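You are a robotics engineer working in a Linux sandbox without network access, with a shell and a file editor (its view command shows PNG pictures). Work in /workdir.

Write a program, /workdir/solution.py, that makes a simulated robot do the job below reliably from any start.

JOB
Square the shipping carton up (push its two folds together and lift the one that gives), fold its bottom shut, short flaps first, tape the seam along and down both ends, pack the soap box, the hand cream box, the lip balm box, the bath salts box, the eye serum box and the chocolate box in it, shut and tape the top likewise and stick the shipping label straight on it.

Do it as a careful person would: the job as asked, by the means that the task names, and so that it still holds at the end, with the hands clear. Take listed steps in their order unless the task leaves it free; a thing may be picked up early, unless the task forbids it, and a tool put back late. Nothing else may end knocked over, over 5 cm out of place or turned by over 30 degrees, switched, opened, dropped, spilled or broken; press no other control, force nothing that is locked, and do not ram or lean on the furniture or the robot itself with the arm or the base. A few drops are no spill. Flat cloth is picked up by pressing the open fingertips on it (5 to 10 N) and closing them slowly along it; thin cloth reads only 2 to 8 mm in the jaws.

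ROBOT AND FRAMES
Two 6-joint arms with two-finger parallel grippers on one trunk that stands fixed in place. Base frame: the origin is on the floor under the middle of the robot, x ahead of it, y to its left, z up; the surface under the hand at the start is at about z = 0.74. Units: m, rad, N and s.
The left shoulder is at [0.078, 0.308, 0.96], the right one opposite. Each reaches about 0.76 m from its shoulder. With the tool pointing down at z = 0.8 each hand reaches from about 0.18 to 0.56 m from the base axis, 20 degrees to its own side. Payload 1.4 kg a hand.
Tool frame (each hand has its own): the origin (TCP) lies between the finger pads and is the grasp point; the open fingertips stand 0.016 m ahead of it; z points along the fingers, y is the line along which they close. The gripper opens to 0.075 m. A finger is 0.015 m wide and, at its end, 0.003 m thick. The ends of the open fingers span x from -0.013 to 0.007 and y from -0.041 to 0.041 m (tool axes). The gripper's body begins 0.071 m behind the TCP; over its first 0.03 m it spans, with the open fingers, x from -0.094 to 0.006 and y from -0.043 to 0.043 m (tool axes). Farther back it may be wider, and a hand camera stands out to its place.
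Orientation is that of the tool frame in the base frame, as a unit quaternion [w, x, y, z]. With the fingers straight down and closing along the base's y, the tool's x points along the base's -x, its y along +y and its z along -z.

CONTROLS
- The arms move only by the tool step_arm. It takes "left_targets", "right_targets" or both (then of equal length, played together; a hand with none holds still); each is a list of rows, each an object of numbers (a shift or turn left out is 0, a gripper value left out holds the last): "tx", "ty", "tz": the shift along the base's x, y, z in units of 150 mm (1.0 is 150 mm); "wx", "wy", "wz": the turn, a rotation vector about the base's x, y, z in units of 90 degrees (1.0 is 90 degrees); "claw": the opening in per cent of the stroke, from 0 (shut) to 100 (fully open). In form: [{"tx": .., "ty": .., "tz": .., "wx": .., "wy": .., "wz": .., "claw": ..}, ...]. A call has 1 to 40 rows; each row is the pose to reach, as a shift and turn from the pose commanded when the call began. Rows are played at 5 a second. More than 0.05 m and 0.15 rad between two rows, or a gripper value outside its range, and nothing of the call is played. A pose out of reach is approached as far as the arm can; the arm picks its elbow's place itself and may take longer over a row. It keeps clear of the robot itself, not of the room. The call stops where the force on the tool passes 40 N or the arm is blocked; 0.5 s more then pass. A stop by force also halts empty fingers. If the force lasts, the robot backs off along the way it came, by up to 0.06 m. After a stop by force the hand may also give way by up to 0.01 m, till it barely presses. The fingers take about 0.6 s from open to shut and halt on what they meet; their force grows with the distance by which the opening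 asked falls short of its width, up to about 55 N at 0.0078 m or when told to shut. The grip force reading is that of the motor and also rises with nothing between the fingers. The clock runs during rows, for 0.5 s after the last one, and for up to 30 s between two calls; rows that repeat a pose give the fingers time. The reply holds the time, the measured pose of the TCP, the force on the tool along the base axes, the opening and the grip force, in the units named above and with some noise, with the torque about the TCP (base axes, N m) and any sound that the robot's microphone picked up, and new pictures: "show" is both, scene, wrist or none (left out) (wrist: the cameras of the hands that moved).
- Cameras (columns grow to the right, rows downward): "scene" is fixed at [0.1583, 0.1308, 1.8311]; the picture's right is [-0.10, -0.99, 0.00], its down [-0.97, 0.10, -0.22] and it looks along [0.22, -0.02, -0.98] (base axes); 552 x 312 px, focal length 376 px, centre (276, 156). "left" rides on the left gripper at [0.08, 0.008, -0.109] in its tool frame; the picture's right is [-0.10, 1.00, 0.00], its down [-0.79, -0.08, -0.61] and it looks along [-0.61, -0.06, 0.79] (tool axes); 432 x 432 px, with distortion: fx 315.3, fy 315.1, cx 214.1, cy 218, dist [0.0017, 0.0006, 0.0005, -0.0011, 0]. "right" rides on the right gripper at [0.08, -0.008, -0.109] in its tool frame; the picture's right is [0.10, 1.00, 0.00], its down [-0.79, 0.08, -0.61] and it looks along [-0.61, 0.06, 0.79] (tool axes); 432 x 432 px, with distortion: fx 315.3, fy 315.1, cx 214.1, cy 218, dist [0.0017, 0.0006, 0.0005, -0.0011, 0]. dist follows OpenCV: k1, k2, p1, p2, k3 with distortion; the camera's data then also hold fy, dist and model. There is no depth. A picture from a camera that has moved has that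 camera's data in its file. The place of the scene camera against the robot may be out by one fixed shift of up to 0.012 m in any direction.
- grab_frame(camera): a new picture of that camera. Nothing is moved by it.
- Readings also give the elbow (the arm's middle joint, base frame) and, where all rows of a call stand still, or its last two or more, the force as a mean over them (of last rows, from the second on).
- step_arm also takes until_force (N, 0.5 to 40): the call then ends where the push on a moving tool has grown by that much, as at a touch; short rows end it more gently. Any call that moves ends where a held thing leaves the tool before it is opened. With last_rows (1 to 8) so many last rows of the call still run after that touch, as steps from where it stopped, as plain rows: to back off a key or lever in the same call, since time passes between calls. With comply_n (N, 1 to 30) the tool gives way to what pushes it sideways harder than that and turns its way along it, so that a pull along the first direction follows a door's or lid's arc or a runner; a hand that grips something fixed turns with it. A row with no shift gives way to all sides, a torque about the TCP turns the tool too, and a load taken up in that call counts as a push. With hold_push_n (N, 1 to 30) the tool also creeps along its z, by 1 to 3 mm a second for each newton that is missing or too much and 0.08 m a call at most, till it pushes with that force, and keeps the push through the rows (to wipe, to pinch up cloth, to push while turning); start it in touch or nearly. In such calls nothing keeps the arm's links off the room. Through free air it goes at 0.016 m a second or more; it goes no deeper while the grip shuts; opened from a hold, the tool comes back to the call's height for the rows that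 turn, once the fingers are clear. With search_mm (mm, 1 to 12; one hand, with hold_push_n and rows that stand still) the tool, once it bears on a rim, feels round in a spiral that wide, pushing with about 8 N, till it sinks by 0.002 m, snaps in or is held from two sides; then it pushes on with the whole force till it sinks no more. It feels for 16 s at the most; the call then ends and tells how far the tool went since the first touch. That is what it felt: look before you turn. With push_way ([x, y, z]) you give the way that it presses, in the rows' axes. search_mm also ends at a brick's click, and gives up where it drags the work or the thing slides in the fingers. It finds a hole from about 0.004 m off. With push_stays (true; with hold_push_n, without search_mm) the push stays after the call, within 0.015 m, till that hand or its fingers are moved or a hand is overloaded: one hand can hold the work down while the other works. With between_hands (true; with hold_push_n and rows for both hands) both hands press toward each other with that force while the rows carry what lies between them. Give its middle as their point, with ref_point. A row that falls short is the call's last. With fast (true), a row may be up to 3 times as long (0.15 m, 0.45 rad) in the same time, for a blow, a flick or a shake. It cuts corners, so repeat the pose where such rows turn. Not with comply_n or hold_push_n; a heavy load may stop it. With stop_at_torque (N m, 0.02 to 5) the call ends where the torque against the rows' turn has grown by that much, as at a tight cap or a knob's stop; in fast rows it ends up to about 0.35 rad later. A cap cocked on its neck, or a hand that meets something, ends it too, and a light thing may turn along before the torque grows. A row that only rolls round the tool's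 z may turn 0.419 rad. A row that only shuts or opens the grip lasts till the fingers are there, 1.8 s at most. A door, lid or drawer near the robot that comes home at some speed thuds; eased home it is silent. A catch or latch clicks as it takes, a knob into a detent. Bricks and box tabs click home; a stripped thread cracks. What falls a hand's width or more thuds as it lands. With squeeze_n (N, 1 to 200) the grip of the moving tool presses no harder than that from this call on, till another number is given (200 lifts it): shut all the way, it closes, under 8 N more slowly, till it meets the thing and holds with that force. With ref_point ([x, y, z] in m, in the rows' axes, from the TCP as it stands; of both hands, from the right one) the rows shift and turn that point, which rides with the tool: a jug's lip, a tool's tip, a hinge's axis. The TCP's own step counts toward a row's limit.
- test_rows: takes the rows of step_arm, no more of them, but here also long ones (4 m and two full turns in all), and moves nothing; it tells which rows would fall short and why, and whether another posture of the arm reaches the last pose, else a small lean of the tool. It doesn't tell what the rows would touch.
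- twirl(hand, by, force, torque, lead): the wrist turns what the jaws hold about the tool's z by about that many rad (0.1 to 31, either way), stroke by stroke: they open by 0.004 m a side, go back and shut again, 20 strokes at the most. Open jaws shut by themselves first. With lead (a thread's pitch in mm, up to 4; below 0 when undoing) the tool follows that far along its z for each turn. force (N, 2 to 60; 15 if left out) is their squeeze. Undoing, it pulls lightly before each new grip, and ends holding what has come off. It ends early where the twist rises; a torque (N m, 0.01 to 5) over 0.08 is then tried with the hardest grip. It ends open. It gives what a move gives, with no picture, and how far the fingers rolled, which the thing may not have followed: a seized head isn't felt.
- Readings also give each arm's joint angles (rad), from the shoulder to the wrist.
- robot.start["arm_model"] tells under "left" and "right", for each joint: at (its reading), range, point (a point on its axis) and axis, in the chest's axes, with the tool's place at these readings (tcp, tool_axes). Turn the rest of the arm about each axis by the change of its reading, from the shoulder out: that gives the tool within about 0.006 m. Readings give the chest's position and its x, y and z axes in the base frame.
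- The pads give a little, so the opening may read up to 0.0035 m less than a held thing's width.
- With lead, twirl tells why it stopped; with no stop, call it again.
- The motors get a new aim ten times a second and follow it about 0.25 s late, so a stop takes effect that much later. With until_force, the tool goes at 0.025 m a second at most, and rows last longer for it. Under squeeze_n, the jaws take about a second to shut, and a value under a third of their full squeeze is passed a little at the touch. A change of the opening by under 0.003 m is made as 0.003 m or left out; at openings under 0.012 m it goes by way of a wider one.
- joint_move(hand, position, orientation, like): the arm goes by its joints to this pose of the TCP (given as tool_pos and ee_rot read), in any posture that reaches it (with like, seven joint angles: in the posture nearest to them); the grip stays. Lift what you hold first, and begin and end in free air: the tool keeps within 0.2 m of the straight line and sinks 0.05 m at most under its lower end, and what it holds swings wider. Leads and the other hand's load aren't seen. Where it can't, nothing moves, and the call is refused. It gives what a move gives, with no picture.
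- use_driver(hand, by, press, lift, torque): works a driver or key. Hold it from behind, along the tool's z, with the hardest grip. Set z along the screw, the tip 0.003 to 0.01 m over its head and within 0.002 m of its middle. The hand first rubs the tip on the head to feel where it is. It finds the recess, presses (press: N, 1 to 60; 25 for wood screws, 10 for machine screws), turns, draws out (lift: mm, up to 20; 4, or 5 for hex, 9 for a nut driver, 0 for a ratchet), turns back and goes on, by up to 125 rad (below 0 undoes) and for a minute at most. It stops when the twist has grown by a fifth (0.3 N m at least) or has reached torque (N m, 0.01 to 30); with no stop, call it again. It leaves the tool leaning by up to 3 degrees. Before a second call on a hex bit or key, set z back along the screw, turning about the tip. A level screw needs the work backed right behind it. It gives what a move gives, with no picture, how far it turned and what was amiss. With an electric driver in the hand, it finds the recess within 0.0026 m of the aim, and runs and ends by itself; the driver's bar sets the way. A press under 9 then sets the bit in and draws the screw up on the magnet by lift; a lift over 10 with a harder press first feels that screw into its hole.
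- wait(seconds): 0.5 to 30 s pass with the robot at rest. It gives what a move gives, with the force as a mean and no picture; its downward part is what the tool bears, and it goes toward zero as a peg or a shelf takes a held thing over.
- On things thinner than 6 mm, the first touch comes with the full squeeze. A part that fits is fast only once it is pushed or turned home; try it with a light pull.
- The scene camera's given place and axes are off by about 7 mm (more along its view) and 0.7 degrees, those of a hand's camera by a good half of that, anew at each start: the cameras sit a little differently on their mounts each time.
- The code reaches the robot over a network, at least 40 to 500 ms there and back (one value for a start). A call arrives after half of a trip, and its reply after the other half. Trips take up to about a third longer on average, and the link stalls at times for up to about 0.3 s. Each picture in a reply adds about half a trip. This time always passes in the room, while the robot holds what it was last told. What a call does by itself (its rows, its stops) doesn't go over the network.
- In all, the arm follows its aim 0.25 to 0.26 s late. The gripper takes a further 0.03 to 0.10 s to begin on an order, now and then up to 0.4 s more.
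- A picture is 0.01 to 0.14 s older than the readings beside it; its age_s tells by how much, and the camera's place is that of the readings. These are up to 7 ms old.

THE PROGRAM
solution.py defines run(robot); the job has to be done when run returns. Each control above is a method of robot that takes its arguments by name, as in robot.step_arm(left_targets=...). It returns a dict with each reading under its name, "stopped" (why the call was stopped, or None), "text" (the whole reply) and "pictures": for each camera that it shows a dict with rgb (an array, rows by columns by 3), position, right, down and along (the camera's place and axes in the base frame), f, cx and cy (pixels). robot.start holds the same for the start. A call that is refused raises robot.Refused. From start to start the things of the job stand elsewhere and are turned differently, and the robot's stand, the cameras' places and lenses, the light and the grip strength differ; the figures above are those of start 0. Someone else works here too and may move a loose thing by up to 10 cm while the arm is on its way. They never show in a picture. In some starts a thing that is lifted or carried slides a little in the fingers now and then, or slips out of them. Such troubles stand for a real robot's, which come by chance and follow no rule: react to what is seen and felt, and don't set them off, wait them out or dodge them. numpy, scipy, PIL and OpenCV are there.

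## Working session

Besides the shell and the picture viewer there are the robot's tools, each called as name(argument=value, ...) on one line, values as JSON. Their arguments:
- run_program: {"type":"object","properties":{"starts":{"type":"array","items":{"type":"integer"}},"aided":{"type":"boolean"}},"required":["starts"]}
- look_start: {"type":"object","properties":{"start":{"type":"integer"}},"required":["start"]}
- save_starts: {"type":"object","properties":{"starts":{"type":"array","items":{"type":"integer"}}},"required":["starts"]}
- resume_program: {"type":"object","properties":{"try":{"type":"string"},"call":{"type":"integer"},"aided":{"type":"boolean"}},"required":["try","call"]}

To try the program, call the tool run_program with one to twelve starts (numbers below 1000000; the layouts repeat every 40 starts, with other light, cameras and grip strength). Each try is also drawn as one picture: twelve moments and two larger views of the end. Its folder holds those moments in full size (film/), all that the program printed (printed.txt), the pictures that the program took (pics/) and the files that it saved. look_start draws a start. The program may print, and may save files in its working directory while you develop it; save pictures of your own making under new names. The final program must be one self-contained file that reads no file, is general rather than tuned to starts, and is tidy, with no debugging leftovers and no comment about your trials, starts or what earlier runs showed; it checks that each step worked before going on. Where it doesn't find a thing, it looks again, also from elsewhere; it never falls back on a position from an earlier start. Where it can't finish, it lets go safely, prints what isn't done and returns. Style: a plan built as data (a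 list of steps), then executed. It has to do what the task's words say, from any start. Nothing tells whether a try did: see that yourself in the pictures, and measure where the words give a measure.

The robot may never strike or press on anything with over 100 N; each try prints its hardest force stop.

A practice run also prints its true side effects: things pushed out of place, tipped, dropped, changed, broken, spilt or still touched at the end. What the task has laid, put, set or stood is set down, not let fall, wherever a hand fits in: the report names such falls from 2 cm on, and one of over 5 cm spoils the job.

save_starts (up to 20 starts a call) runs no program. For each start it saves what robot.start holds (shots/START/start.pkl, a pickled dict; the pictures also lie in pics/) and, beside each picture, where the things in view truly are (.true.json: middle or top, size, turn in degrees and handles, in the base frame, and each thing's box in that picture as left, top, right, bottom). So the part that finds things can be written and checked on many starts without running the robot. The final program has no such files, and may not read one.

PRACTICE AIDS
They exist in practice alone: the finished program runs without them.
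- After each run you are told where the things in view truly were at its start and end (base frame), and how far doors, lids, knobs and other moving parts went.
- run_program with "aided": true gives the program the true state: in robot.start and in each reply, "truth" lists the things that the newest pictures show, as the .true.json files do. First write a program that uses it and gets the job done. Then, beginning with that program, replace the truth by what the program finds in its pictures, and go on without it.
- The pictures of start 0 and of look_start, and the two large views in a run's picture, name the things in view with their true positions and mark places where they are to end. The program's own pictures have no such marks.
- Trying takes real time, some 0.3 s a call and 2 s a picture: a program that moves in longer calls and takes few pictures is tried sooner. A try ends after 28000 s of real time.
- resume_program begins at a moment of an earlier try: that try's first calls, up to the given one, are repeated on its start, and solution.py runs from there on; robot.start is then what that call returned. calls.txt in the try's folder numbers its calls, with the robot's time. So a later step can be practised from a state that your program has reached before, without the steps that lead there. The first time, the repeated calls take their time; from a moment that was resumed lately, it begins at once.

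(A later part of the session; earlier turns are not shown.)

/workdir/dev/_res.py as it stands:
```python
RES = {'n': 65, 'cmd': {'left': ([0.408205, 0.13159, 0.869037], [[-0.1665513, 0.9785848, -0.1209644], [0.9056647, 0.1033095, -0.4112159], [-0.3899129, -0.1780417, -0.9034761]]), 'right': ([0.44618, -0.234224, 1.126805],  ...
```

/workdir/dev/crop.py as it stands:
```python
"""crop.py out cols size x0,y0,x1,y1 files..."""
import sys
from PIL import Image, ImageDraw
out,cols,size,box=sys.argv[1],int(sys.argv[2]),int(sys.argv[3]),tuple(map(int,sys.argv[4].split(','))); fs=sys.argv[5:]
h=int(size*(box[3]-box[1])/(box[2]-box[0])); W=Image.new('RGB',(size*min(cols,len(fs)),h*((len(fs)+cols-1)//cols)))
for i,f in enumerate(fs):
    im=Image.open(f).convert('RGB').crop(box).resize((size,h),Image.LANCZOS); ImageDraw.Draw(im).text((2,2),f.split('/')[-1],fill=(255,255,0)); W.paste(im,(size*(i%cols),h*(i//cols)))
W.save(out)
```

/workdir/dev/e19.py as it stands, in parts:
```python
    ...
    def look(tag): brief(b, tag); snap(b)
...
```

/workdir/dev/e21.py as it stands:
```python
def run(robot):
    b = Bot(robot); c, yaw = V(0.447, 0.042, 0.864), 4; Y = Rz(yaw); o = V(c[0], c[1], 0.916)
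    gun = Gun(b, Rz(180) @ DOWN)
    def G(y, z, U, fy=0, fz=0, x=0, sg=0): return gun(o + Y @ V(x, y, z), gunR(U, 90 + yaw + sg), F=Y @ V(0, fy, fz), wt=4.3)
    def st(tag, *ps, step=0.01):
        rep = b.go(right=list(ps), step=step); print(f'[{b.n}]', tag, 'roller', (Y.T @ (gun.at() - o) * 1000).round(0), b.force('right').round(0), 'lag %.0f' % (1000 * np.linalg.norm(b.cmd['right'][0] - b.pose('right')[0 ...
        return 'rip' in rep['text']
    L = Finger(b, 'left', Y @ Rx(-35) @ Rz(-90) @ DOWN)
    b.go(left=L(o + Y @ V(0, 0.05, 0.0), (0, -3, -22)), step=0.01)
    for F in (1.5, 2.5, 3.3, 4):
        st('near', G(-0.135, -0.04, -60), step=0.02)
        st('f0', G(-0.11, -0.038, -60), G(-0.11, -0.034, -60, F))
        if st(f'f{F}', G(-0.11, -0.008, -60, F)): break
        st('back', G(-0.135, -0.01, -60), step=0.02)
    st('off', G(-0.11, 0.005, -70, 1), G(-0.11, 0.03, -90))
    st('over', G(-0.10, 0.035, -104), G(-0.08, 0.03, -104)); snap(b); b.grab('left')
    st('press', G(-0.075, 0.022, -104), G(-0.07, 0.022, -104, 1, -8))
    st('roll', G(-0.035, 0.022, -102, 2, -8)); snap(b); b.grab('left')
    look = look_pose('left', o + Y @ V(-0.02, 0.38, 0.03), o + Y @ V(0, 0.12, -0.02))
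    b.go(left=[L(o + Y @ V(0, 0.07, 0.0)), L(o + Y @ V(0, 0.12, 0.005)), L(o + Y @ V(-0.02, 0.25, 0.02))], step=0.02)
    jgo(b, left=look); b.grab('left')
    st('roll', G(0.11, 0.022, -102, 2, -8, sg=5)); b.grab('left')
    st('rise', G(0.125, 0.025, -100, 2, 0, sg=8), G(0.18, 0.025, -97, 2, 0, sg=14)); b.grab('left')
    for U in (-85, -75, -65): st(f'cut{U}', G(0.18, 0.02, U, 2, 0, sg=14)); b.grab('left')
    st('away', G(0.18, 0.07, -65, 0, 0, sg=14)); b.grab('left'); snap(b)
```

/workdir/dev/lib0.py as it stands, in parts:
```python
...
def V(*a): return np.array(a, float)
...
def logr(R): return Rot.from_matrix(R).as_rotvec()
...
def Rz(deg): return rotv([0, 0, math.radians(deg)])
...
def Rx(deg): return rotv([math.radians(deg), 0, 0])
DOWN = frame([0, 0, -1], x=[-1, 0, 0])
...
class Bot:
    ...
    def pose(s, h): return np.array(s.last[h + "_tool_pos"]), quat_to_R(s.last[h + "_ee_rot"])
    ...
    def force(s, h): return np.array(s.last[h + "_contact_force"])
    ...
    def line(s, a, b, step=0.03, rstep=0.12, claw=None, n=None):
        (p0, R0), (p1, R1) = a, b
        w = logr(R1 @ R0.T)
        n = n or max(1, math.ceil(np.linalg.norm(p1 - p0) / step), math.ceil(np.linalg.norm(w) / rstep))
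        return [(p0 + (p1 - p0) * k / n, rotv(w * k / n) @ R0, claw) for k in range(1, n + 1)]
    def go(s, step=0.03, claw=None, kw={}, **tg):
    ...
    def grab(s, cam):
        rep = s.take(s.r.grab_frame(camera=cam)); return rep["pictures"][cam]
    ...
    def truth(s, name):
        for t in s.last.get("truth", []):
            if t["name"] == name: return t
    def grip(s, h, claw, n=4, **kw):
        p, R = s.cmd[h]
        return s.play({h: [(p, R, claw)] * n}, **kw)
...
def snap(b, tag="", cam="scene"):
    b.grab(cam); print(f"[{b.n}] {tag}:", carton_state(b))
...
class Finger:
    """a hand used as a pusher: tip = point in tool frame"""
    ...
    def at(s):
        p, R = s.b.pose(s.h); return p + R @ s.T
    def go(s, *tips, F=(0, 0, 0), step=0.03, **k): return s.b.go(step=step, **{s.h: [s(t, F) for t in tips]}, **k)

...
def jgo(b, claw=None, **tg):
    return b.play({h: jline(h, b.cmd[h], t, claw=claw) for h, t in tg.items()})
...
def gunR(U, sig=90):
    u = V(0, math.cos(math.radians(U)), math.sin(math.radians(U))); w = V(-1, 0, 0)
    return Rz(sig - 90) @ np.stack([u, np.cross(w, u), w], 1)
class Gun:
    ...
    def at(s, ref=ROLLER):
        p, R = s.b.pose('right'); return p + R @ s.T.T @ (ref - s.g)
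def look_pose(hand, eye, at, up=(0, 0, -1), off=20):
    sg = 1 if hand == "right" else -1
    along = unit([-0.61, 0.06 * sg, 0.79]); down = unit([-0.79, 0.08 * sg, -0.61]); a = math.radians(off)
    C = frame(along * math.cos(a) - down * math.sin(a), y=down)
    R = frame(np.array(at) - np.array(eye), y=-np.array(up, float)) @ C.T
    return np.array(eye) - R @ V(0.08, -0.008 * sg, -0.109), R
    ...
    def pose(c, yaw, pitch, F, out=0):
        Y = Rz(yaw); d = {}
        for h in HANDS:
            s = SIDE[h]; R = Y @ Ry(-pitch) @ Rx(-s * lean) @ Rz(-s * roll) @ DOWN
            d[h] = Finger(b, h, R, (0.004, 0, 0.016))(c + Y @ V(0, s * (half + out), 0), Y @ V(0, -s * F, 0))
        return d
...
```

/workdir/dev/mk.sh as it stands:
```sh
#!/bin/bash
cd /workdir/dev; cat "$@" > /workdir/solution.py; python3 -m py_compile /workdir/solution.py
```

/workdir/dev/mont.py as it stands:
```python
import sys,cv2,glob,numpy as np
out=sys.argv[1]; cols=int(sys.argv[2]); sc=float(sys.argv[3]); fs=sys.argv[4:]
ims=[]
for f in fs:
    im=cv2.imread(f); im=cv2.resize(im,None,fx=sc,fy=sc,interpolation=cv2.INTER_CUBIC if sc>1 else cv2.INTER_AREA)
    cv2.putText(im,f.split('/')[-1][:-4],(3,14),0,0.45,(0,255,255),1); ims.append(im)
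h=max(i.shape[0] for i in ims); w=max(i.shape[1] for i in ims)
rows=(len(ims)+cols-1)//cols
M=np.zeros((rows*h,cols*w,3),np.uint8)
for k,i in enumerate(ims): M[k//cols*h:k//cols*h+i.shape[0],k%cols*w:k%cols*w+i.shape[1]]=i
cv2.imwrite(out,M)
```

View /tmp/m.png

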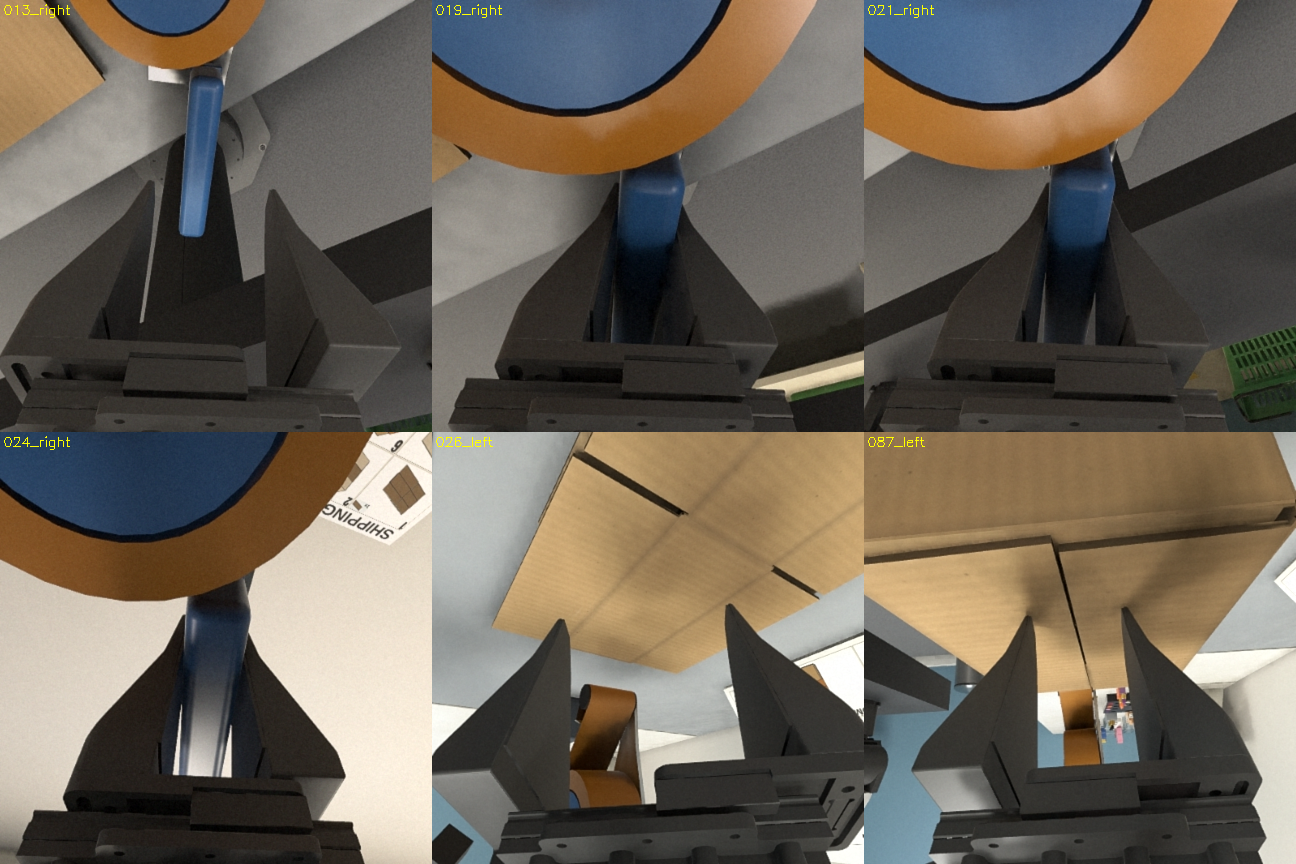

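```bash
cd /workdir; cat runs/023_start13/pics/013_right.json; echo; python - <<'E'
import json,glob,numpy as np,math
res=[]
guns={}
for n in range(40):
    for f in glob.glob(f'shots/{n}/pics/*.true.json'):
        for t in json.load(open(f))['things']:
            if 'gun' in t['name']: guns[n]=t
import re
for f in glob.glob('runs/*/pics/*.json')+glob.glob('shots/*/pics/*.json'):
    if 'true' in f: continue
    m=re.search(r'start(\d+)|shots/(\d+)',f); n=int(m.group(1) or m.group(2))%40
    if n not in guns: continue
    if f.startswith('runs') and int(f[5:8])>22: continue
    c=json.load(open(f)); g=guns[n]; a=math.radians(g['yaw']); P=np.array(g['centre'])+np.array([0.14*math.cos(a)+0.03*math.sin(a),0.14*math.sin(a)-0.03*math.cos(a),0.02])
    try: d=P-np.array(c['position']); z=d@np.array(c['along'])
    except Exception as e: continue
    if z<=0: continue
    x=c['cx']+c['f']*(d@np.array(c['right']))/z; y=c['cy']+c['f']*(d@np.array(c['down']))/z
    if 20<x<2*c['cx']-20 and 20<y<(200 if 'scene' not in f else 2*c['cy']-20): res.append((round(c['f']/z),f,round(x),round(y),round(d[2]/np.linalg.norm(d),2)))
res.sort(reverse=True)
for r in res[:14]: print(r)
E
```

```text
{"position": [0.3725, -0.2347, 0.9947], "right": [-0.5288, -0.8488, 0.0013], "down": [-0.6743, 0.4209, 0.6068], "along": [-0.5155, 0.32, -0.7949], "f": 315.3, "cx": 214.1, "cy": 218.0, "fy": 315.1, "dist": [0.0017, 0.0006, 0.0005, -0.0011, 0], "model": "radial", "age_s": 0.082}
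(2141, 'runs/006_start4/pics/006_right.json', 214, 107, np.float64(-0.9))
(2123, 'runs/006_start4/pics/009_right.json', 225, 121, np.float64(-0.87))
(1838, 'runs/006_start4/pics/004_right.json', 209, 166, np.float64(-0.76))
(606, 'runs/006_start4/pics/032_left.json', 301, 184, np.float64(-0.21))
(374, 'shots/26/pics/000_scene.json', 375, 50, np.float64(-0.88))
(345, 'shots/38/pics/000_scene.json', 366, 215, np.float64(-0.78))
(334, 'shots/9/pics/000_scene.json', 318, 88, np.float64(-0.65))
(324, 'shots/32/pics/000_scene.json', 197, 75, np.float64(-0.48))
(320, 'shots/18/pics/000_scene.json', 375, 206, np.float64(-0.84))
(309, 'shots/24/pics/000_scene.json', 197, 60, np.float64(-0.46))
(308, 'shots/4/pics/000_scene.json', 376, 89, np.float64(-0.92))
(308, 'runs/006_start4/pics/024_scene.json', 376, 89, np.float64(-0.92))
(308, 'runs/006_start4/pics/022_scene.json', 376, 89, np.float64(-0.92))
(308, 'runs/006_start4/pics/000_scene.json', 376, 89, np.float64(-0.92))
```

```bash
cd /workdir; python dev/mont.py /tmp/m.png 3 1.0 runs/006_start4/pics/00{4,6,9}_right.png; cat runs/006_start4/pics/006_right.json; python - <<'E'
import json,glob
for f in glob.glob('/workdir/shots/4/pics/*scene.true.json'):
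    for t in json.load(open(f))['things']:
        if 'gun' in t['name']: print(t)
E
```

```text
{"position": [0.4747, -0.2686, 0.9294], "right": [-0.8859, 0.4231, -0.1901], "down": [0.1981, 0.7157, 0.6697], "along": [0.4195, 0.5556, -0.7178], "f": 315.3, "cx": 214.1, "cy": 218.0, "fy": 315.1, "dist": [0.0017, 0.0006, 0.0005, -0.0011, 0], "model": "radial", "age_s": 0.038}{'name': 'blue tape gun', 'centre': [0.391, -0.177, 0.769], 'size': [0.307, 0.125, 0.058], 'yaw': -7.0, 'tilt': 0, 'foot_top_z': [0.74, 0.798], 'handles': [[0.296, -0.184, 0.769]], 'box': [337, 84, 382, 158]}
```

View /tmp/m.png

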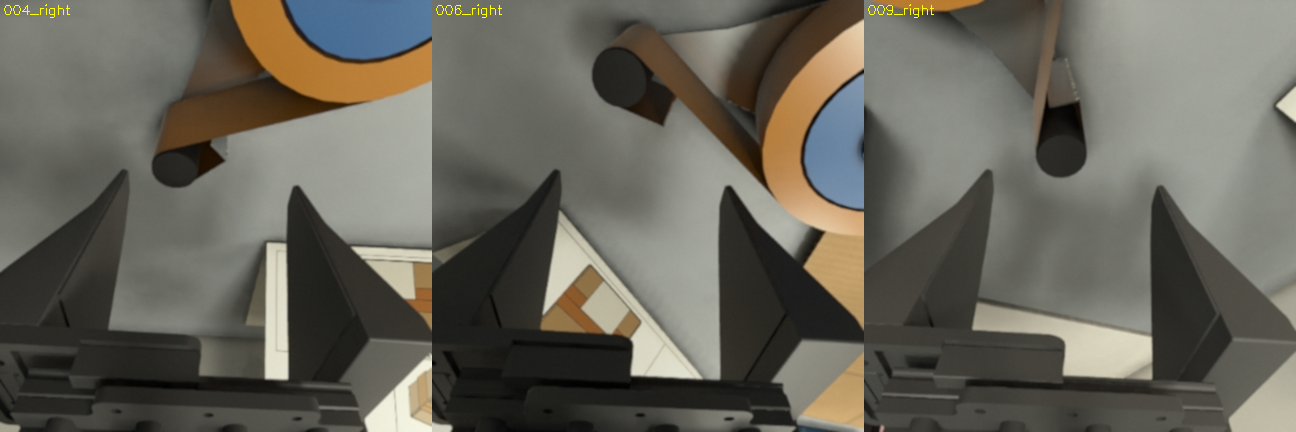

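```bash
cd /workdir; cat > /tmp/rect.py <<'E'
import json,numpy as np,cv2,math
from PIL import Image
a=math.radians(-7); c=np.array([0.391,-0.177,0]); u=np.array([math.cos(a),math.sin(a),0]); v=np.array([-u[1],u[0],0])
out=[]
for z in (0.745,0.795):
  row=[]
  for n in (4,6,9):
    f=f'runs/006_start4/pics/00{n}_right'; C=json.load(open(f+'.json')); im=np.array(Image.open(f+'.png').convert('RGB'))
    S=3000; U,Vv=np.meshgrid(np.arange(0.05,0.19,1/S),np.arange(0.03,-0.09,-1/S))
    P=c+U[...,None]*u+Vv[...,None]*v+[0,0,z]; d=P-C['position']; w=d@C['along']
    x=C['cx']+C['f']*(d@C['right'])/w; y=C['cy']+C['f']*(d@C['down'])/w
    r=cv2.remap(im,x.astype('f'),y.astype('f'),cv2.INTER_CUBIC); r=(255*(r/255.)**0.7).astype('uint8')
    for k in range(6,19,2): cv2.line(r,(int((k/100-0.05)*S),0),(int((k/100-0.05)*S),8),(255,255,0)); cv2.putText(r,str(k),(int((k/100-0.05)*S),20),0,0.4,(255,255,0))
    for k in range(-8,3,2): cv2.line(r,(0,int((0.03-k/100)*S)),(8,int((0.03-k/100)*S)),(255,255,0)); cv2.putText(r,str(k),(10,int((0.03-k/100)*S)),0,0.4,(255,255,0))
    row.append(r)
  out.append(np.hstack(row))
Image.fromarray(np.vstack(out)).save('/tmp/m.png')
E
python /tmp/rect.py
```

```text
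(no output)
```

View /tmp/m.png

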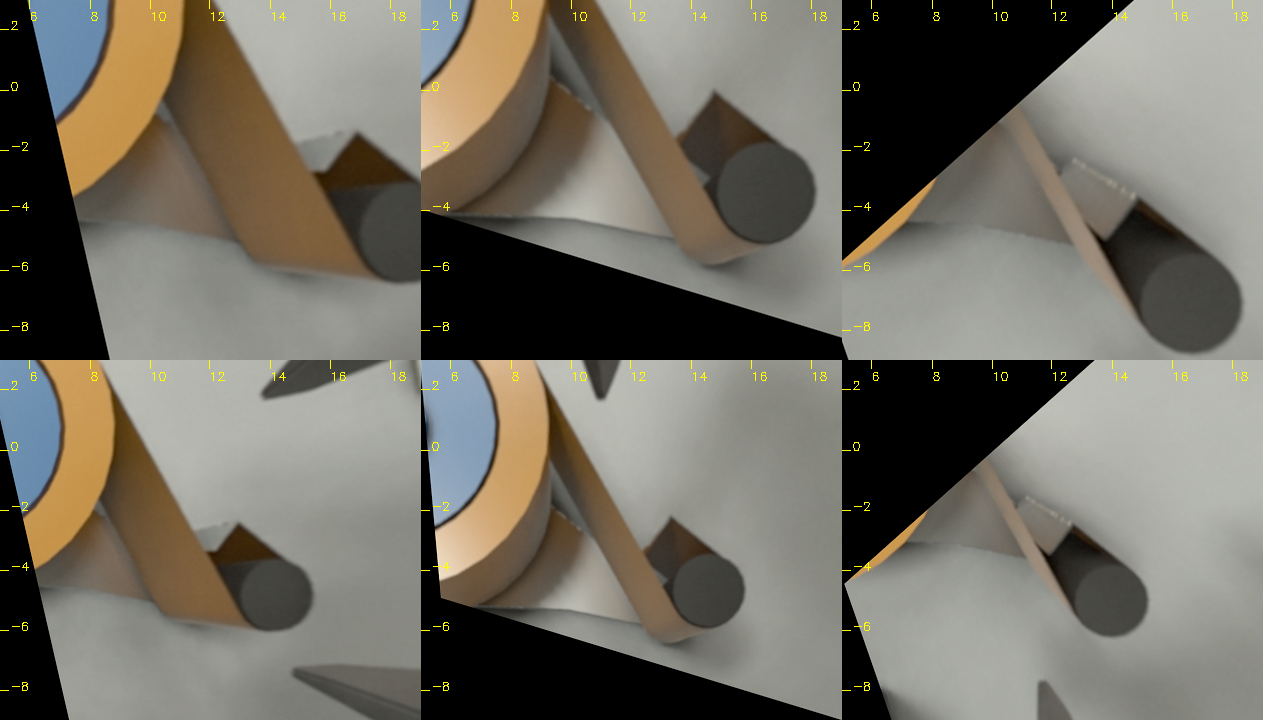

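```bash
cd /workdir/dev
python - <<'E'
s=open('e21.py').read()
s=s.replace("return 'rip' in rep['text']","return 'heard' in rep['text']").replace("(1.5, 2.5, 3.3, 4)","(2.5, 3.3, 4)")
i=s.index("    st('rise'")
s=s[:i]+"""    st('rise', G(0.125, 0.022, -103, 0, 0, sg=8), G(0.155, 0.018, -105, 0, 0, sg=12)); b.grab('left')
    for z, U in ((-0.02, -108), (-0.04, -108), (-0.052, -108), (-0.052, -98), (-0.048, -88)):
        st(f'cut{U}', G(0.152, z, U, 0, 0, sg=12)); b.grab('left')
    st('away', G(0.18, -0.04, -90, 0, 0, sg=14), G(0.18, 0.07, -85, 0, 0, sg=14)); b.grab('left'); snap(b)
"""
s=s.replace("V(-0.02, 0.38, 0.03), o + Y @ V(0, 0.12, -0.02)","V(0.05, 0.42, 0.0), o + Y @ V(0, 0.12, -0.02)").replace("; snap(b); b.grab('left')","")
open('e21.py','w').write(s)
E
./mk.sh _res.py lib0.py lib1.py e21.py; python dry.py 046 65 -q -c | grep -v "^\[.*roller" | tail -12
```

```text
  call 15 rows l: tip 113@0 body 133@0 hands 61@4
  IK! left row 1/6 e=-0.0810 p=[0.424 0.308 0.951] q=[-0.24  0.57  1.29  1.62  0.85 -1.94]
  call 6 rows l: tip 192@0 body 155@5 hands 216@0
  call 15 rows r: tip 333@14 body 178@14 hands 176@14
  call 11 rows r: tip 339@0 body 183@0 hands 168@10
  call 5 rows r: tip 340@4 body 186@4 hands 141@4
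  call 3 rows r: tip 327@2 body 173@2 hands 132@2
  call 2 rows r: tip 320@1 body 165@1 hands 127@1
  call 4 rows r: tip 323@0 body 167@0 hands 135@0
  call 4 rows r: tip 335@0 body 174@0 hands 166@0
  call 15 rows r: tip 344@0 body 181@0 hands 163@3
dry: t 192 worst margin {'left': np.float64(-0.72), 'right': 0.26}
```

```bash
cd /workdir/dev; sed -i 's/V(0.05, 0.42, 0.0), o/V(-0.03, 0.40, 0.03), o/' e21.py; ./mk.sh _res.py lib0.py lib1.py e21.py; python dry.py 046 65 -q -c | grep -v "^\[.*roller" | tail -11
```

```text
  call 15 rows l: tip 113@0 body 133@0 hands 61@4
  call 5 rows l: tip 192@0 body 183@4 hands 211@0
  call 15 rows r: tip 333@14 body 178@14 hands 117@14
  call 11 rows r: tip 339@0 body 183@0 hands 111@10
  call 5 rows r: tip 340@4 body 186@4 hands 84@4
  call 3 rows r: tip 327@2 body 173@2 hands 78@2
  call 2 rows r: tip 320@1 body 165@1 hands 75@1
  call 4 rows r: tip 323@0 body 167@0 hands 81@0
  call 4 rows r: tip 335@0 body 174@0 hands 112@0
  call 15 rows r: tip 344@0 body 181@0 hands 109@3
dry: t 192 worst margin {'left': np.float64(0.02), 'right': 0.26}
```

resume_program(try="046_start13", call=65, aided=true)

```text
start 13: the program ran to its end; ended at 188 s after 36 calls; force stops 0; side effects: order gun is still touched; picture: runs/053_start13/film.png
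truly, at the start (base frame, m): shipping carton middle [0.485, 0.11, 0.742], turned -90.0 degrees; soap box middle [0.39, 0.31, 0.754], turned -86.0 degrees; shipping carton inside top [0.443, 0.11, 0.818], turned -90.0 degrees; hand cream box middle [0.39, 0.405, 0.755], turned -95.0 degrees; lip balm box middle [0.512, 0.31, 0.752], turned -93.0 degrees; bath salts box middle [0.512, 0.405, 0.756], turned -84.0 degrees; eye serum box middle [0.634, 0.31, 0.756], turned -88.0 degrees; chocolate box middle [0.634, 0.405, 0.751], turned -94.0 degrees; shipping label middle [0.47, -0.41, 0.815], turned -90.0 degrees; shipping carton back bottom flap middle [0.399, -0.04, 0.751], turned to 0.0 degrees (shut 90.0, open 0.0); shipping carton front bottom flap middle [0.399, 0.11, 0.742], turned to 0.0 degrees (shut 90.0, open 0.0); shipping carton left bottom flap middle [0.403, 0.145, 0.748], turned to 0.0 degrees (shut 90.0, open 0.0); shipping carton back wall middle [0.485, -0.04, 0.751], turned to 178.0 degrees (shut 90.0, open 0.0); shipping carton left wall middle [0.485, 0.145, 0.748], turned to 2.0 degrees (shut 90.0, open 0.0); shipping carton back top flap middle [0.571, -0.04, 0.751], turned to 0.0 degrees (shut 90.0, open 0.0); shipping carton front top flap middle [0.571, 0.11, 0.742], turned to 0.0 degrees (shut 90.0, open 0.0)
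truly, at the end (base frame, m): shipping carton middle [0.37, 0.046, 0.864], turned -85.0 degrees; soap box middle [0.39, 0.31, 0.754], turned -86.0 degrees; shipping carton inside top [0.447, 0.053, 0.906], turned -85.0 degrees; hand cream box middle [0.39, 0.405, 0.755], turned -95.0 degrees; lip balm box middle [0.512, 0.31, 0.752], turned -93.0 degrees; bath salts box middle [0.512, 0.405, 0.756], turned -84.0 degrees; eye serum box middle [0.634, 0.31, 0.756], turned -88.0 degrees; chocolate box middle [0.634, 0.405, 0.751], turned -94.0 degrees; shipping label middle [0.47, -0.41, 0.815], turned -90.0 degrees; blue tape gun middle [0.457, 0.158, 1.108], turned -141.0 degrees; shipping carton left wall middle [0.438, 0.162, 0.864], turned to 88.1 degrees (shut 90.0, open 0.0); shipping carton left bottom flap middle [0.44, 0.124, 0.908], turned to 90.0 degrees (shut 90.0, open 0.0); shipping carton left top flap middle [0.438, 0.162, 0.782], turned to -0.0 degrees (shut 90.0, open 0.0); shipping carton front bottom flap middle [0.408, 0.05, 0.912], turned to 90.3 degrees (shut 90.0, open 0.0); shipping carton back bottom flap middle [0.486, 0.051, 0.912], turned to 90.2 degrees (shut 90.0, open 0.0); shipping carton back wall middle [0.524, 0.054, 0.864], turned to 91.9 degrees (shut 90.0, open 0.0)
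truly, parts that move: shipping carton back bottom flap turns from 90 (shut) to 0 (open) degrees: 0 at the start, 0 to 90.3 on the way, 90.2 at the end; shipping carton front bottom flap turns from 90 (shut) to 0 (open) degrees: 0 at the start, 0 to 90.3 on the way, 90.3 at the end; shipping carton left bottom flap turns from 90 (shut) to 0 (open) degrees: 0 at the start, 0 to 90.1 on the way, 90 at the end; shipping carton back wall turns from 90 (shut) to 0 (open) degrees: 178 at the start, 91.9 to 178 on the way, 91.9 at the end; shipping carton left wall turns from 90 (shut) to 0 (open) degrees: 2 at the start, 2 to 88.1 on the way, 88.1 at the end; shipping carton back top flap turns from 90 (shut) to 0 (open) degrees: 0 at the start, 0 to 2 on the way, 1.4 at the end; shipping carton front top flap turns from 90 (shut) to 0 (open) degrees: 0 at the start, -0.5 to 0.5 on the way, -0.3 at the end; shipping carton right bottom flap turns from 90 (shut) to 0 (open) degrees: 90 at the start, 90 to 90 on the way, 90 at the end
[67] near roller [   2. -133.  -35.] [-2. -0. -3.] lag 40
[68] f0 roller [   0. -110.  -35.] [ 0. -3. -5.] lag 54
[69] f2.5 roller [   0. -110.  -11.] [ 0. -2. -6.] lag 56
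[70] back roller [   3. -133.   -7.] [ 3.  1. -3.] lag 43
[71] near roller [   4. -133.  -35.] [-0.  1. -2.] lag 40
[72] f0 roller [  -1. -109.  -35.] [ 0. -4. -5.] lag 57
[73] f3.3 roller [  -2. -109.  -12.] [-1. -3. -6.] lag 60
[74] back roller [   3. -134.   -7.] [ 0.  0. -5.] lag 43
[75] near roller [   2. -136.  -36.] [ 0. -0. -3.] lag 41
[76] f0 roller [  -1. -109.  -35.] [ 2. -5. -4.] lag 60
  [77] NOTE ['heard: rip']
[77] f4 roller [  -2. -109.  -12.] [ 2. -4. -7.] lag 63
[78] off roller [   2. -108.   33.] [-0. -2. -6.] lag 36
[79] over roller [ -0. -78.  31.] [-2. -3. -6.] lag 31
  [80] NOTE ['heard: rip']
[80] press roller [ -5. -70.  14.] [-2. -2.  2.] lag 18
  [81] NOTE ['heard: rip']
[81] roll roller [ -5. -28.  16.] [-3. -4.  1.] lag 17
  [85] NOTE ['heard: rip, rip, rip']
[85] roll roller [ -3. 125.  18.] [-2. -4.  1.] lag 21
[87] rise roller [  1. 159.  22.] [-2. -7. -6.] lag 33
  [89] NOTE ['heard: snap']
[89] cut-108 roller [  1. 157. -13.] [ 2.  5. -2.] lag 30
[91] cut-108 roller [  6. 157. -14.] [-1.  2.  1.] lag 11
[93] cut-108 roller [ 12. 159. -14.] [-0.  4.  3.] lag 2
[95] cut-98 roller [ 13. 170.  -3.] [0. 1. 2.] lag 9
[97] cut-88 roller [ 13. 180.   7.] [0. 2. 1.] lag 9
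[99] away roller [ -1. 184.  71.] [ 2.  4. -4.] lag 45
[101] : C[0.37, 0.046, 0.864] yaw -85.0 tilt 90 Bb=90.2 Bw=91.9 Fb=90.3 Lb=90 Lt=-0 Lw=88.1
```

```bash
cd /workdir; ls runs/053_start13/film | tr '\n' ' '; python dev/crop.py /tmp/m2.png 4 320 90,20,330,260 $(ls runs/053_start13/pics/*_left.png | tail -8); python dev/crop.py /tmp/m.png 4 320 270,90,420,240 runs/053_start13/film/0{3,5,7}_*.png runs/053_start13/film/11_*.png
```

```text
00_140s.png 01_148s.png 02_148s.png 03_156s.png 04_165s.png 05_165s.png 06_174s.png 07_174s.png 08_184s.png 09_188s.png 10_188s.png 11_188s.png 
```

View /tmp/m2.png

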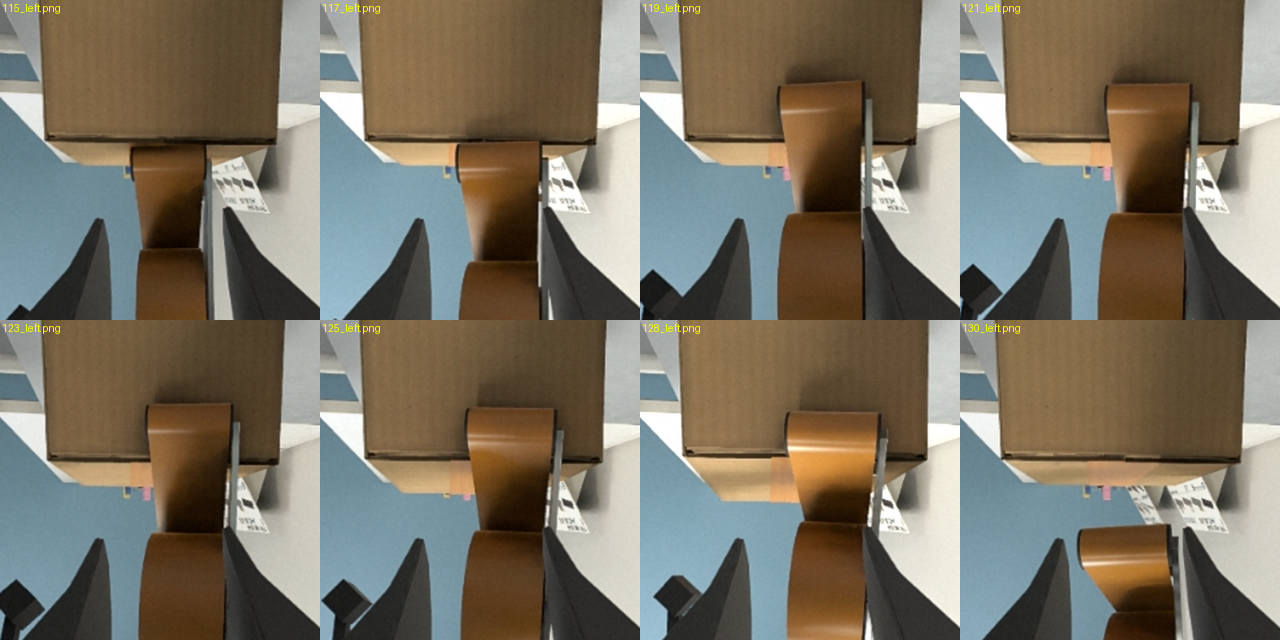

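View /tmp/m.png

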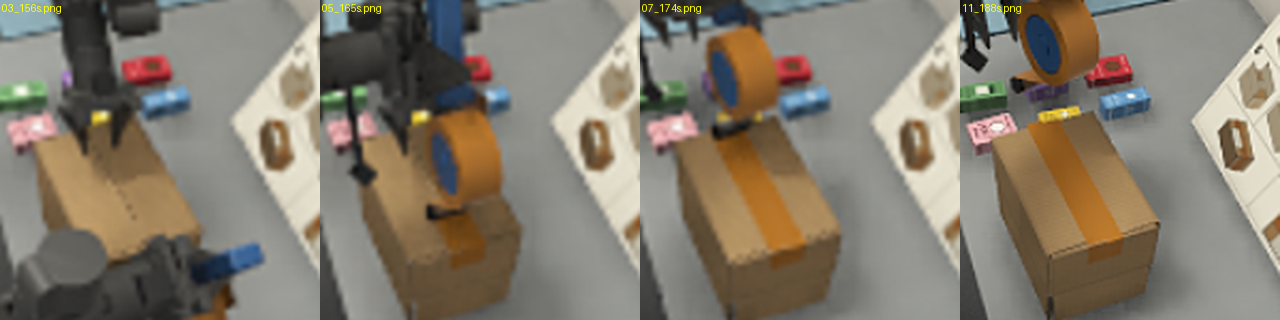

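```bash
cd /workdir/dev
cat > e22.py <<'E'
def run(robot):
    b = Bot(robot); c, yaw = V(0.447, 0.042, 0.864), 4; Y = Rz(yaw); o = V(c[0], c[1], 0.916)
    gun = Gun(b, Rz(180) @ DOWN)
    def G(y, z, U, fy=0, fz=0, x=0, sg=0): return gun(o + Y @ V(x, y, z), gunR(U, 90 + yaw + sg), F=Y @ V(0, fy, fz), wt=4.3)
    def st(tag, *ps, step=0.01, **kw):
        rep = b.go(right=list(ps), step=step, kw=kw); (pc, Rc), (p, R) = b.cmd['right'], b.pose('right')
        print(f'[{b.n}]', tag, 'roller', (Y.T @ (gun.at() - o) * 1000).round(0), b.force('right').round(0), 'lag %.0f %.2f' % (1000 * np.linalg.norm(pc - p), np.linalg.norm(logr(R @ Rc.T))), 'L', b.force('left').round(0))
        return rep['stopped']
    L = Finger(b, 'left', Y @ Rx(-35) @ Rz(-90) @ DOWN)
    left = lambda: b.go(left=L(o + Y @ V(0, 0.05, 0.0), (0, -4, -24)), step=0.01)
    left()
    st('near', G(-0.135, -0.04, -35), step=0.02)
    for F in (0, 4, 5, 6, 7, 8):
        if st(f'f{F}', G(-0.11, -0.036 + 0.002 * F, -35, F)): break
    st('back', G(-0.14, -0.04, -60)); left(); snap(b)
    st('f2', G(-0.11, -0.04, -60, 2))
    p = G(-0.11, -0.04, -60, 2)
    st('hold', *[(p[0] + V(0, 0, 0.002 * k), p[1]) for k in range(15)], hold_push_n=5, push_way=[float(v) for v in Y[:, 1]])
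    st('still', b.cmd['right']); st('still', b.cmd['right']); snap(b)
E
./mk.sh _res.py lib0.py lib1.py e22.py; python dry.py 046 65 -q | tail -3
```

```text
[78] still roller [ 19. -84.  50.] [ 1.  1. -4.] lag 0 0.00 L [-2.  0. 19.]
[79] still roller [ 19. -84.  50.] [ 1.  1. -4.] lag 0 0.00 L [-2.  0. 19.]
dry: t 160 worst margin {'left': np.float64(0.54), 'right': np.float64(0.06)}
```

resume_program(try="046_start13", call=65, aided=true)

```text
start 13: the program ran to its end; ended at 159 s after 16 calls; force stops 0; side effects: order box back bottom is still touched; order box front bottom is still touched; order gun is still touched; picture: runs/054_start13/film.png
truly, at the start (base frame, m): shipping carton middle [0.485, 0.11, 0.742], turned -90.0 degrees; soap box middle [0.39, 0.31, 0.754], turned -86.0 degrees; shipping carton inside top [0.443, 0.11, 0.818], turned -90.0 degrees; hand cream box middle [0.39, 0.405, 0.755], turned -95.0 degrees; lip balm box middle [0.512, 0.31, 0.752], turned -93.0 degrees; bath salts box middle [0.512, 0.405, 0.756], turned -84.0 degrees; eye serum box middle [0.634, 0.31, 0.756], turned -88.0 degrees; chocolate box middle [0.634, 0.405, 0.751], turned -94.0 degrees; shipping label middle [0.47, -0.41, 0.815], turned -90.0 degrees; shipping carton back bottom flap middle [0.399, -0.04, 0.751], turned to 0.0 degrees (shut 90.0, open 0.0); shipping carton front bottom flap middle [0.399, 0.11, 0.742], turned to 0.0 degrees (shut 90.0, open 0.0); shipping carton left bottom flap middle [0.403, 0.145, 0.748], turned to 0.0 degrees (shut 90.0, open 0.0); shipping carton back wall middle [0.485, -0.04, 0.751], turned to 178.0 degrees (shut 90.0, open 0.0); shipping carton left wall middle [0.485, 0.145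, 0.748], turned to 2.0 degrees (shut 90.0, open 0.0); shipping carton back top flap middle [0.571, -0.04, 0.751], turned to 0.0 degrees (shut 90.0, open 0.0); shipping carton front top flap middle [0.571, 0.11, 0.742], turned to 0.0 degrees (shut 90.0, open 0.0)
truly, at the end (base frame, m): shipping carton middle [0.371, 0.037, 0.864], turned -86.0 degrees; soap box middle [0.39, 0.31, 0.754], turned -86.0 degrees; shipping carton inside top [0.447, 0.042, 0.906], turned -86.0 degrees; hand cream box middle [0.39, 0.405, 0.755], turned -95.0 degrees; lip balm box middle [0.512, 0.31, 0.752], turned -93.0 degrees; eye serum box middle [0.634, 0.31, 0.756], turned -88.0 degrees; chocolate box middle [0.634, 0.405, 0.751], turned -94.0 degrees; shipping label middle [0.47, -0.41, 0.815], turned -90.0 degrees; shipping carton left bottom flap middle [0.441, 0.113, 0.908], turned to 90.0 degrees (shut 90.0, open 0.0); shipping carton front bottom flap middle [0.409, 0.039, 0.912], turned to 90.3 degrees (shut 90.0, open 0.0); shipping carton back bottom flap middle [0.486, 0.04, 0.912], turned to 90.3 degrees (shut 90.0, open 0.0); shipping carton left wall middle [0.439, 0.151, 0.864], turned to 88.1 degrees (shut 90.0, open 0.0); blue tape gun middle [0.463, -0.186, 0.973], turned 103.0 degrees; shipping carton back wall middle [0.524, 0.043, 0.864], turned to 91.9 degrees (shut 90.0, open 0.0); shipping carton right bottom flap middle [0.454, -0.034, 0.908], turned to 90.0 degrees (shut 90.0, open 0.0); shipping carton front top flap middle [0.371, 0.037, 0.778], turned to 0.5 degrees (shut 90.0, open 0.0)
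truly, parts that move: shipping carton back bottom flap turns from 90 (shut) to 0 (open) degrees: 0 at the start, 0 to 90.3 on the way, 90.3 at the end; shipping carton front bottom flap turns from 90 (shut) to 0 (open) degrees: 0 at the start, 0 to 90.3 on the way, 90.3 at the end; shipping carton left bottom flap turns from 90 (shut) to 0 (open) degrees: 0 at the start, 0 to 90 on the way, 90 at the end; shipping carton back wall turns from 90 (shut) to 0 (open) degrees: 178 at the start, 91.9 to 178 on the way, 91.9 at the end; shipping carton left wall turns from 90 (shut) to 0 (open) degrees: 2 at the start, 2 to 88.1 on the way, 88.1 at the end; shipping carton back top flap turns from 90 (shut) to 0 (open) degrees: 0 at the start, 0 to 0 on the way, 0 at the end; shipping carton front top flap turns from 90 (shut) to 0 (open) degrees: 0 at the start, 0 to 0.5 on the way, 0.5 at the end; shipping carton right bottom flap turns from 90 (shut) to 0 (open) degrees: 90 at the start, 90 to 90 on the way, 90 at the end
[67] near roller [   1. -136.  -38.] [-2.  0. -1.] lag 35 0.12 L [ 2.  2. 23.]
[68] f0 roller [   8. -118.  -36.] [-1. -1. -2.] lag 39 0.13 L [-0.  3. 24.]
[69] f4 roller [   4. -116.  -32.] [-1. -5. -4.] lag 50 0.19 L [ 0.  4. 25.]
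[70] f5 roller [   3. -115.  -30.] [ 1. -5. -6.] lag 52 0.21 L [ 0.  2. 24.]
[71] f6 roller [   3. -115.  -28.] [ 0. -5. -7.] lag 55 0.22 L [ 0.  2. 24.]
[72] f7 roller [   1. -114.  -27.] [ 0. -6. -6.] lag 59 0.24 L [-0.  3. 24.]
[73] f8 roller [   1. -113.  -26.] [ 2. -8. -6.] lag 62 0.26 L [ 0.  4. 24.]
  [74] NOTE ['heard: rip']
[74] back roller [   1. -140.  -39.] [ 0. -1. -5.] lag 45 0.14 L [-0.  3. 24.]
[76] : C[0.371, 0.037, 0.864] yaw -86.0 tilt 90 Bb=90.3 Bw=92 Fb=90.3 Ft=0.5 Lb=90 Lw=88 Rb=90
[77] f2 roller [  -0. -109.  -38.] [-1. -4. -4.] lag 51 0.17 L [-0.  3. 23.]
[78] hold roller [   0. -107.  -29.] [ 0. -4. -6.] lag 61 0.23 L [-1.  3. 24.]
[79] still roller [   0. -107.  -29.] [ 0. -5. -5.] lag 61 0.23 L [-1.  3. 24.]
[80] still roller [   0. -107.  -29.] [-0. -4. -4.] lag 61 0.23 L [ 0.  3. 24.]
[81] : C[0.371, 0.037, 0.864] yaw -86.0 tilt 90 Bb=90.3 Bw=91.9 Fb=90.3 Ft=0.5 Lb=90 Lw=88.1 Rb=90
```

```bash
cd /workdir/dev
cat > e23.py <<'E'
def tape(b, gun, c, yaw, zt, look):
    Y = Rz(yaw); o = V(c[0], c[1], zt)
    def G(y, z, U, fy=0, fz=0, x=0, sg=0): return gun(o + Y @ V(x, y, z), gunR(U, 90 + yaw + sg), F=Y @ V(0, fy, fz), wt=4.3)
    at = lambda: Y.T @ (gun.at() - o)
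    def st(tag, *ps, step=0.012, **kw):
        rep = b.go(right=list(ps), step=step, kw=kw); print(f'[{b.n}]', tag, 'roller', (at() * 1000).round(0), b.force('right').round(0))
        return 'snap' in rep['text']
    L = Finger(b, 'left', Y @ Rx(-35) @ Rz(-90) @ DOWN)
    b.go(left=L(o + Y @ V(0, 0.05, 0.0), (0, -4, -24)), step=0.02)
    st('near', G(-0.14, -0.042, -38), step=0.02)
    st('wall', G(-0.115, -0.04, -38), G(-0.112, -0.038, -38, 7))
    st('up', G(-0.112, -0.006, -38, 7), step=0.008)
    st('over', G(-0.112, -0.004, -42, 1), G(-0.112, 0.03, -75), G(-0.10, 0.035, -104), G(-0.08, 0.03, -104))
    st('roll', G(-0.075, 0.018, -104), G(-0.07, 0.018, -104, 1, -8), G(-0.035, 0.018, -102, 2, -8))
    b.go(left=[L(o + Y @ V(0, 0.07, 0.0)), L(o + Y @ V(0, 0.12, 0.005)), L(o + Y @ V(-0.02, 0.25, 0.02))], step=0.025)
    jgo(b, left=look_pose('left', o + Y @ V(-0.03, 0.40, 0.03), o + Y @ V(0, 0.12, -0.02)))
    st('roll', G(0.10, 0.018, -102, 2, -8, sg=5))
    st('out', G(0.125, 0.022, -100, sg=8), G(0.19, 0.025, -97, sg=16)); look()
    st('down', G(0.19, -0.05, -97, sg=16)); look()
    for y in (0.175, 0.165, 0.155, 0.145, 0.135):
        if st('in', G(y, -0.05, -97, sg=12)): break
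    look()
    st('away', G(0.19, -0.045, -97, sg=16), G(0.19, 0.08, -90, sg=16)); look()
def run(robot):
    b = Bot(robot); c, yaw = V(0.447, 0.042, 0.864), 4
    gun = Gun(b, Rz(180) @ DOWN)
    tape(b, gun, c, yaw, 0.916, lambda: b.grab('left'))
    O = V(0, 0, 0); up = V(0, 0, 1); c1 = V(0.36, -0.22, 0.769); G1 = Rz(-42)
    b.go(right=gun(V(0.44, -0.2, 1.0), gunR(-95)), step=0.04)
    jgo(b, right=gun(c1 + 0.22 * up, G1, O)); b.go(right=gun(c1 + 0.02 * up, G1, O), step=0.03)
    b.go(right=[gun(c1 + 0.002 * up, G1, O), gun(c1, G1, O, wt=0)], step=0.006); b.grip('right', 70)
    b.go(right=(b.cmd['right'][0] + 0.12 * up, None)); snap(b); print(b.truth('blue tape gun'))
    o = V(0.447, 0.042, 0.916)
    jgo(b, left=look_pose('left', o + V(-0.13, 0.25, 0.10), o + V(0, 0.12, -0.02))); b.grab('left')
E
./mk.sh _res.py lib0.py lib1.py e23.py; python dry.py 046 65 -q | grep -v roller
```

```text
{'name': 'blue tape gun', 'centre': [0.443, -0.257, 1.018], 'size': [0.307, 0.125, 0.058], 'yaw': -104.0, 'tilt': 88, 'foot_top_z': [0.856, 1.18], 'handles': [[0.447, -0.226, 1.108]]}
dry: t 197 worst margin {'left': np.float64(0.02), 'right': np.float64(0.12)}
```

resume_program(try="046_start13", call=65, aided=true)

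```text
start 13: the program ran to its end; ended at 195 s after 30 calls; force stops 0; side effects: none; picture: runs/055_start13/film.png
truly, at the start (base frame, m): shipping carton middle [0.485, 0.11, 0.742], turned -90.0 degrees; soap box middle [0.39, 0.31, 0.754], turned -86.0 degrees; shipping carton inside top [0.443, 0.11, 0.818], turned -90.0 degrees; hand cream box middle [0.39, 0.405, 0.755], turned -95.0 degrees; lip balm box middle [0.512, 0.31, 0.752], turned -93.0 degrees; bath salts box middle [0.512, 0.405, 0.756], turned -84.0 degrees; eye serum box middle [0.634, 0.31, 0.756], turned -88.0 degrees; chocolate box middle [0.634, 0.405, 0.751], turned -94.0 degrees; shipping label middle [0.47, -0.41, 0.815], turned -90.0 degrees; shipping carton back bottom flap middle [0.399, -0.04, 0.751], turned to 0.0 degrees (shut 90.0, open 0.0); shipping carton front bottom flap middle [0.399, 0.11, 0.742], turned to 0.0 degrees (shut 90.0, open 0.0); shipping carton left bottom flap middle [0.403, 0.145, 0.748], turned to 0.0 degrees (shut 90.0, open 0.0); shipping carton back wall middle [0.485, -0.04, 0.751], turned to 178.0 degrees (shut 90.0, open 0.0); shipping carton left wall middle [0.485, 0.145, 0.748], turned to 2.0 degrees (shut 90.0, open 0.0); shipping carton back top flap middle [0.571, -0.04, 0.751], turned to 0.0 degrees (shut 90.0, open 0.0); shipping carton front top flap middle [0.571, 0.11, 0.742], turned to 0.0 degrees (shut 90.0, open 0.0)
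truly, at the end (base frame, m): shipping carton middle [0.37, -0.007, 0.864], turned -84.0 degrees; soap box middle [0.39, 0.31, 0.754], turned -86.0 degrees; shipping carton inside top [0.446, 0.001, 0.906], turned -84.0 degrees; hand cream box middle [0.39, 0.405, 0.755], turned -95.0 degrees; lip balm box middle [0.512, 0.31, 0.752], turned -93.0 degrees; bath salts box middle [0.512, 0.405, 0.756], turned -84.0 degrees; eye serum box middle [0.634, 0.31, 0.756], turned -88.0 degrees; chocolate box middle [0.634, 0.405, 0.751], turned -94.0 degrees; shipping label middle [0.47, -0.41, 0.815], turned -90.0 degrees; blue tape gun middle [0.356, -0.213, 0.769], turned -37.0 degrees; shipping carton left wall middle [0.435, 0.11, 0.864], turned to 88.0 degrees (shut 90.0, open 0.0); shipping carton left bottom flap middle [0.437, 0.072, 0.908], turned to 90.0 degrees (shut 90.0, open 0.0); shipping carton right wall middle [0.459, -0.112, 0.864], turned to 88.0 degrees (shut 90.0, open 0.0); shipping carton right bottom flap middle [0.456, -0.074, 0.908], turned to 90.0 degrees (shut 90.0, open 0.0); shipping carton right top flap middle [0.459, -0.113, 0.782], turned to -1.2 degrees (shut 90.0, open 0.0); shipping carton front bottom flap middle [0.408, -0.003, 0.912], turned to 90.3 degrees (shut 90.0, open 0.0)
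truly, parts that move: shipping carton back bottom flap turns from 90 (shut) to 0 (open) degrees: 0 at the start, 0 to 90.3 on the way, 90.3 at the end; shipping carton front bottom flap turns from 90 (shut) to 0 (open) degrees: 0 at the start, 0 to 90.3 on the way, 90.3 at the end; shipping carton left bottom flap turns from 90 (shut) to 0 (open) degrees: 0 at the start, 0 to 90.1 on the way, 90 at the end; shipping carton back wall turns from 90 (shut) to 0 (open) degrees: 178 at the start, 92 to 178 on the way, 92 at the end; shipping carton left wall turns from 90 (shut) to 0 (open) degrees: 2 at the start, 2 to 88 on the way, 88 at the end; shipping carton back top flap turns from 90 (shut) to 0 (open) degrees: 0 at the start, 0 to 0.9 on the way, 0.9 at the end; shipping carton front top flap turns from 90 (shut) to 0 (open) degrees: 0 at the start, 0 to 0.5 on the way, 0.5 at the end; shipping carton right bottom flap turns from 90 (shut) to 0 (open) degrees: 90 at the start, 90 to 90 on the way, 90 at the end
[67] near roller [   2. -142.  -39.] [ 0.  1. -4.]
[68] wall roller [   3. -114.  -35.] [ 0. -6. -5.]
  [69] NOTE ['heard: rip']
[69] up roller [  -1. -114.  -12.] [ 0. -6. -6.]
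[70] over roller [ -0. -79.  30.] [-0. -1. -6.]
  [71] NOTE ['heard: rip, rip']
[71] roll roller [ -3. -26.  16.] [1. 1. 4.]
  [74] NOTE ['heard: rip, rip']
[74] roll roller [ -2. 115.  18.] [-1. -2.  3.]
[75] out roller [  2. 192.  31.] [-2. -4. -6.]
[77] down roller [  1. 193. -44.] [ 2.  2. -4.]
[79] in roller [  2. 182. -47.] [ 2.  4. -4.]
[80] in roller [ -0. 175. -46.] [ 1.  3. -4.]
[81] in roller [ -1. 165. -45.] [ 1.  3. -3.]
[82] in roller [  0. 155. -44.] [ 2.  5. -4.]
[83] in roller [  0. 145. -44.] [ 1.  1. -4.]
  [85] NOTE ['heard: snap']
[85] away roller [  1. 194.  87.] [ 0.  1. -4.]
[93] : C[0.37, -0.007, 0.864] yaw -84.0 tilt 90 Fb=90.3 Ft=0.5 Lw=88 Rb=90 Rt=-1.2 Rw=88
{'name': 'blue tape gun', 'centre': [0.356, -0.213, 0.769], 'size': [0.307, 0.125, 0.058], 'yaw': -37.0, 'tilt': 0, 'foot_top_z': [0.74, 0.798], 'handles': [[0.271, -0.17, 0.769]]}
```

```bash
cd /workdir; ls runs/055_start13/film | tr '\n' ' '; python dev/mont.py /tmp/m2.png 3 0.95 $(ls runs/055_start13/pics/*_left.png | tail -5); python dev/crop.py /tmp/m.png 4 320 250,60,420,240 runs/055_start13/film/0{4,5,6,7}_*.png
```

```text
00_140s.png 01_154s.png 02_154s.png 03_164s.png 04_164s.png 05_173s.png 06_173s.png 07_185s.png 08_185s.png 09_193s.png 10_193s.png 11_195s.png 
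```

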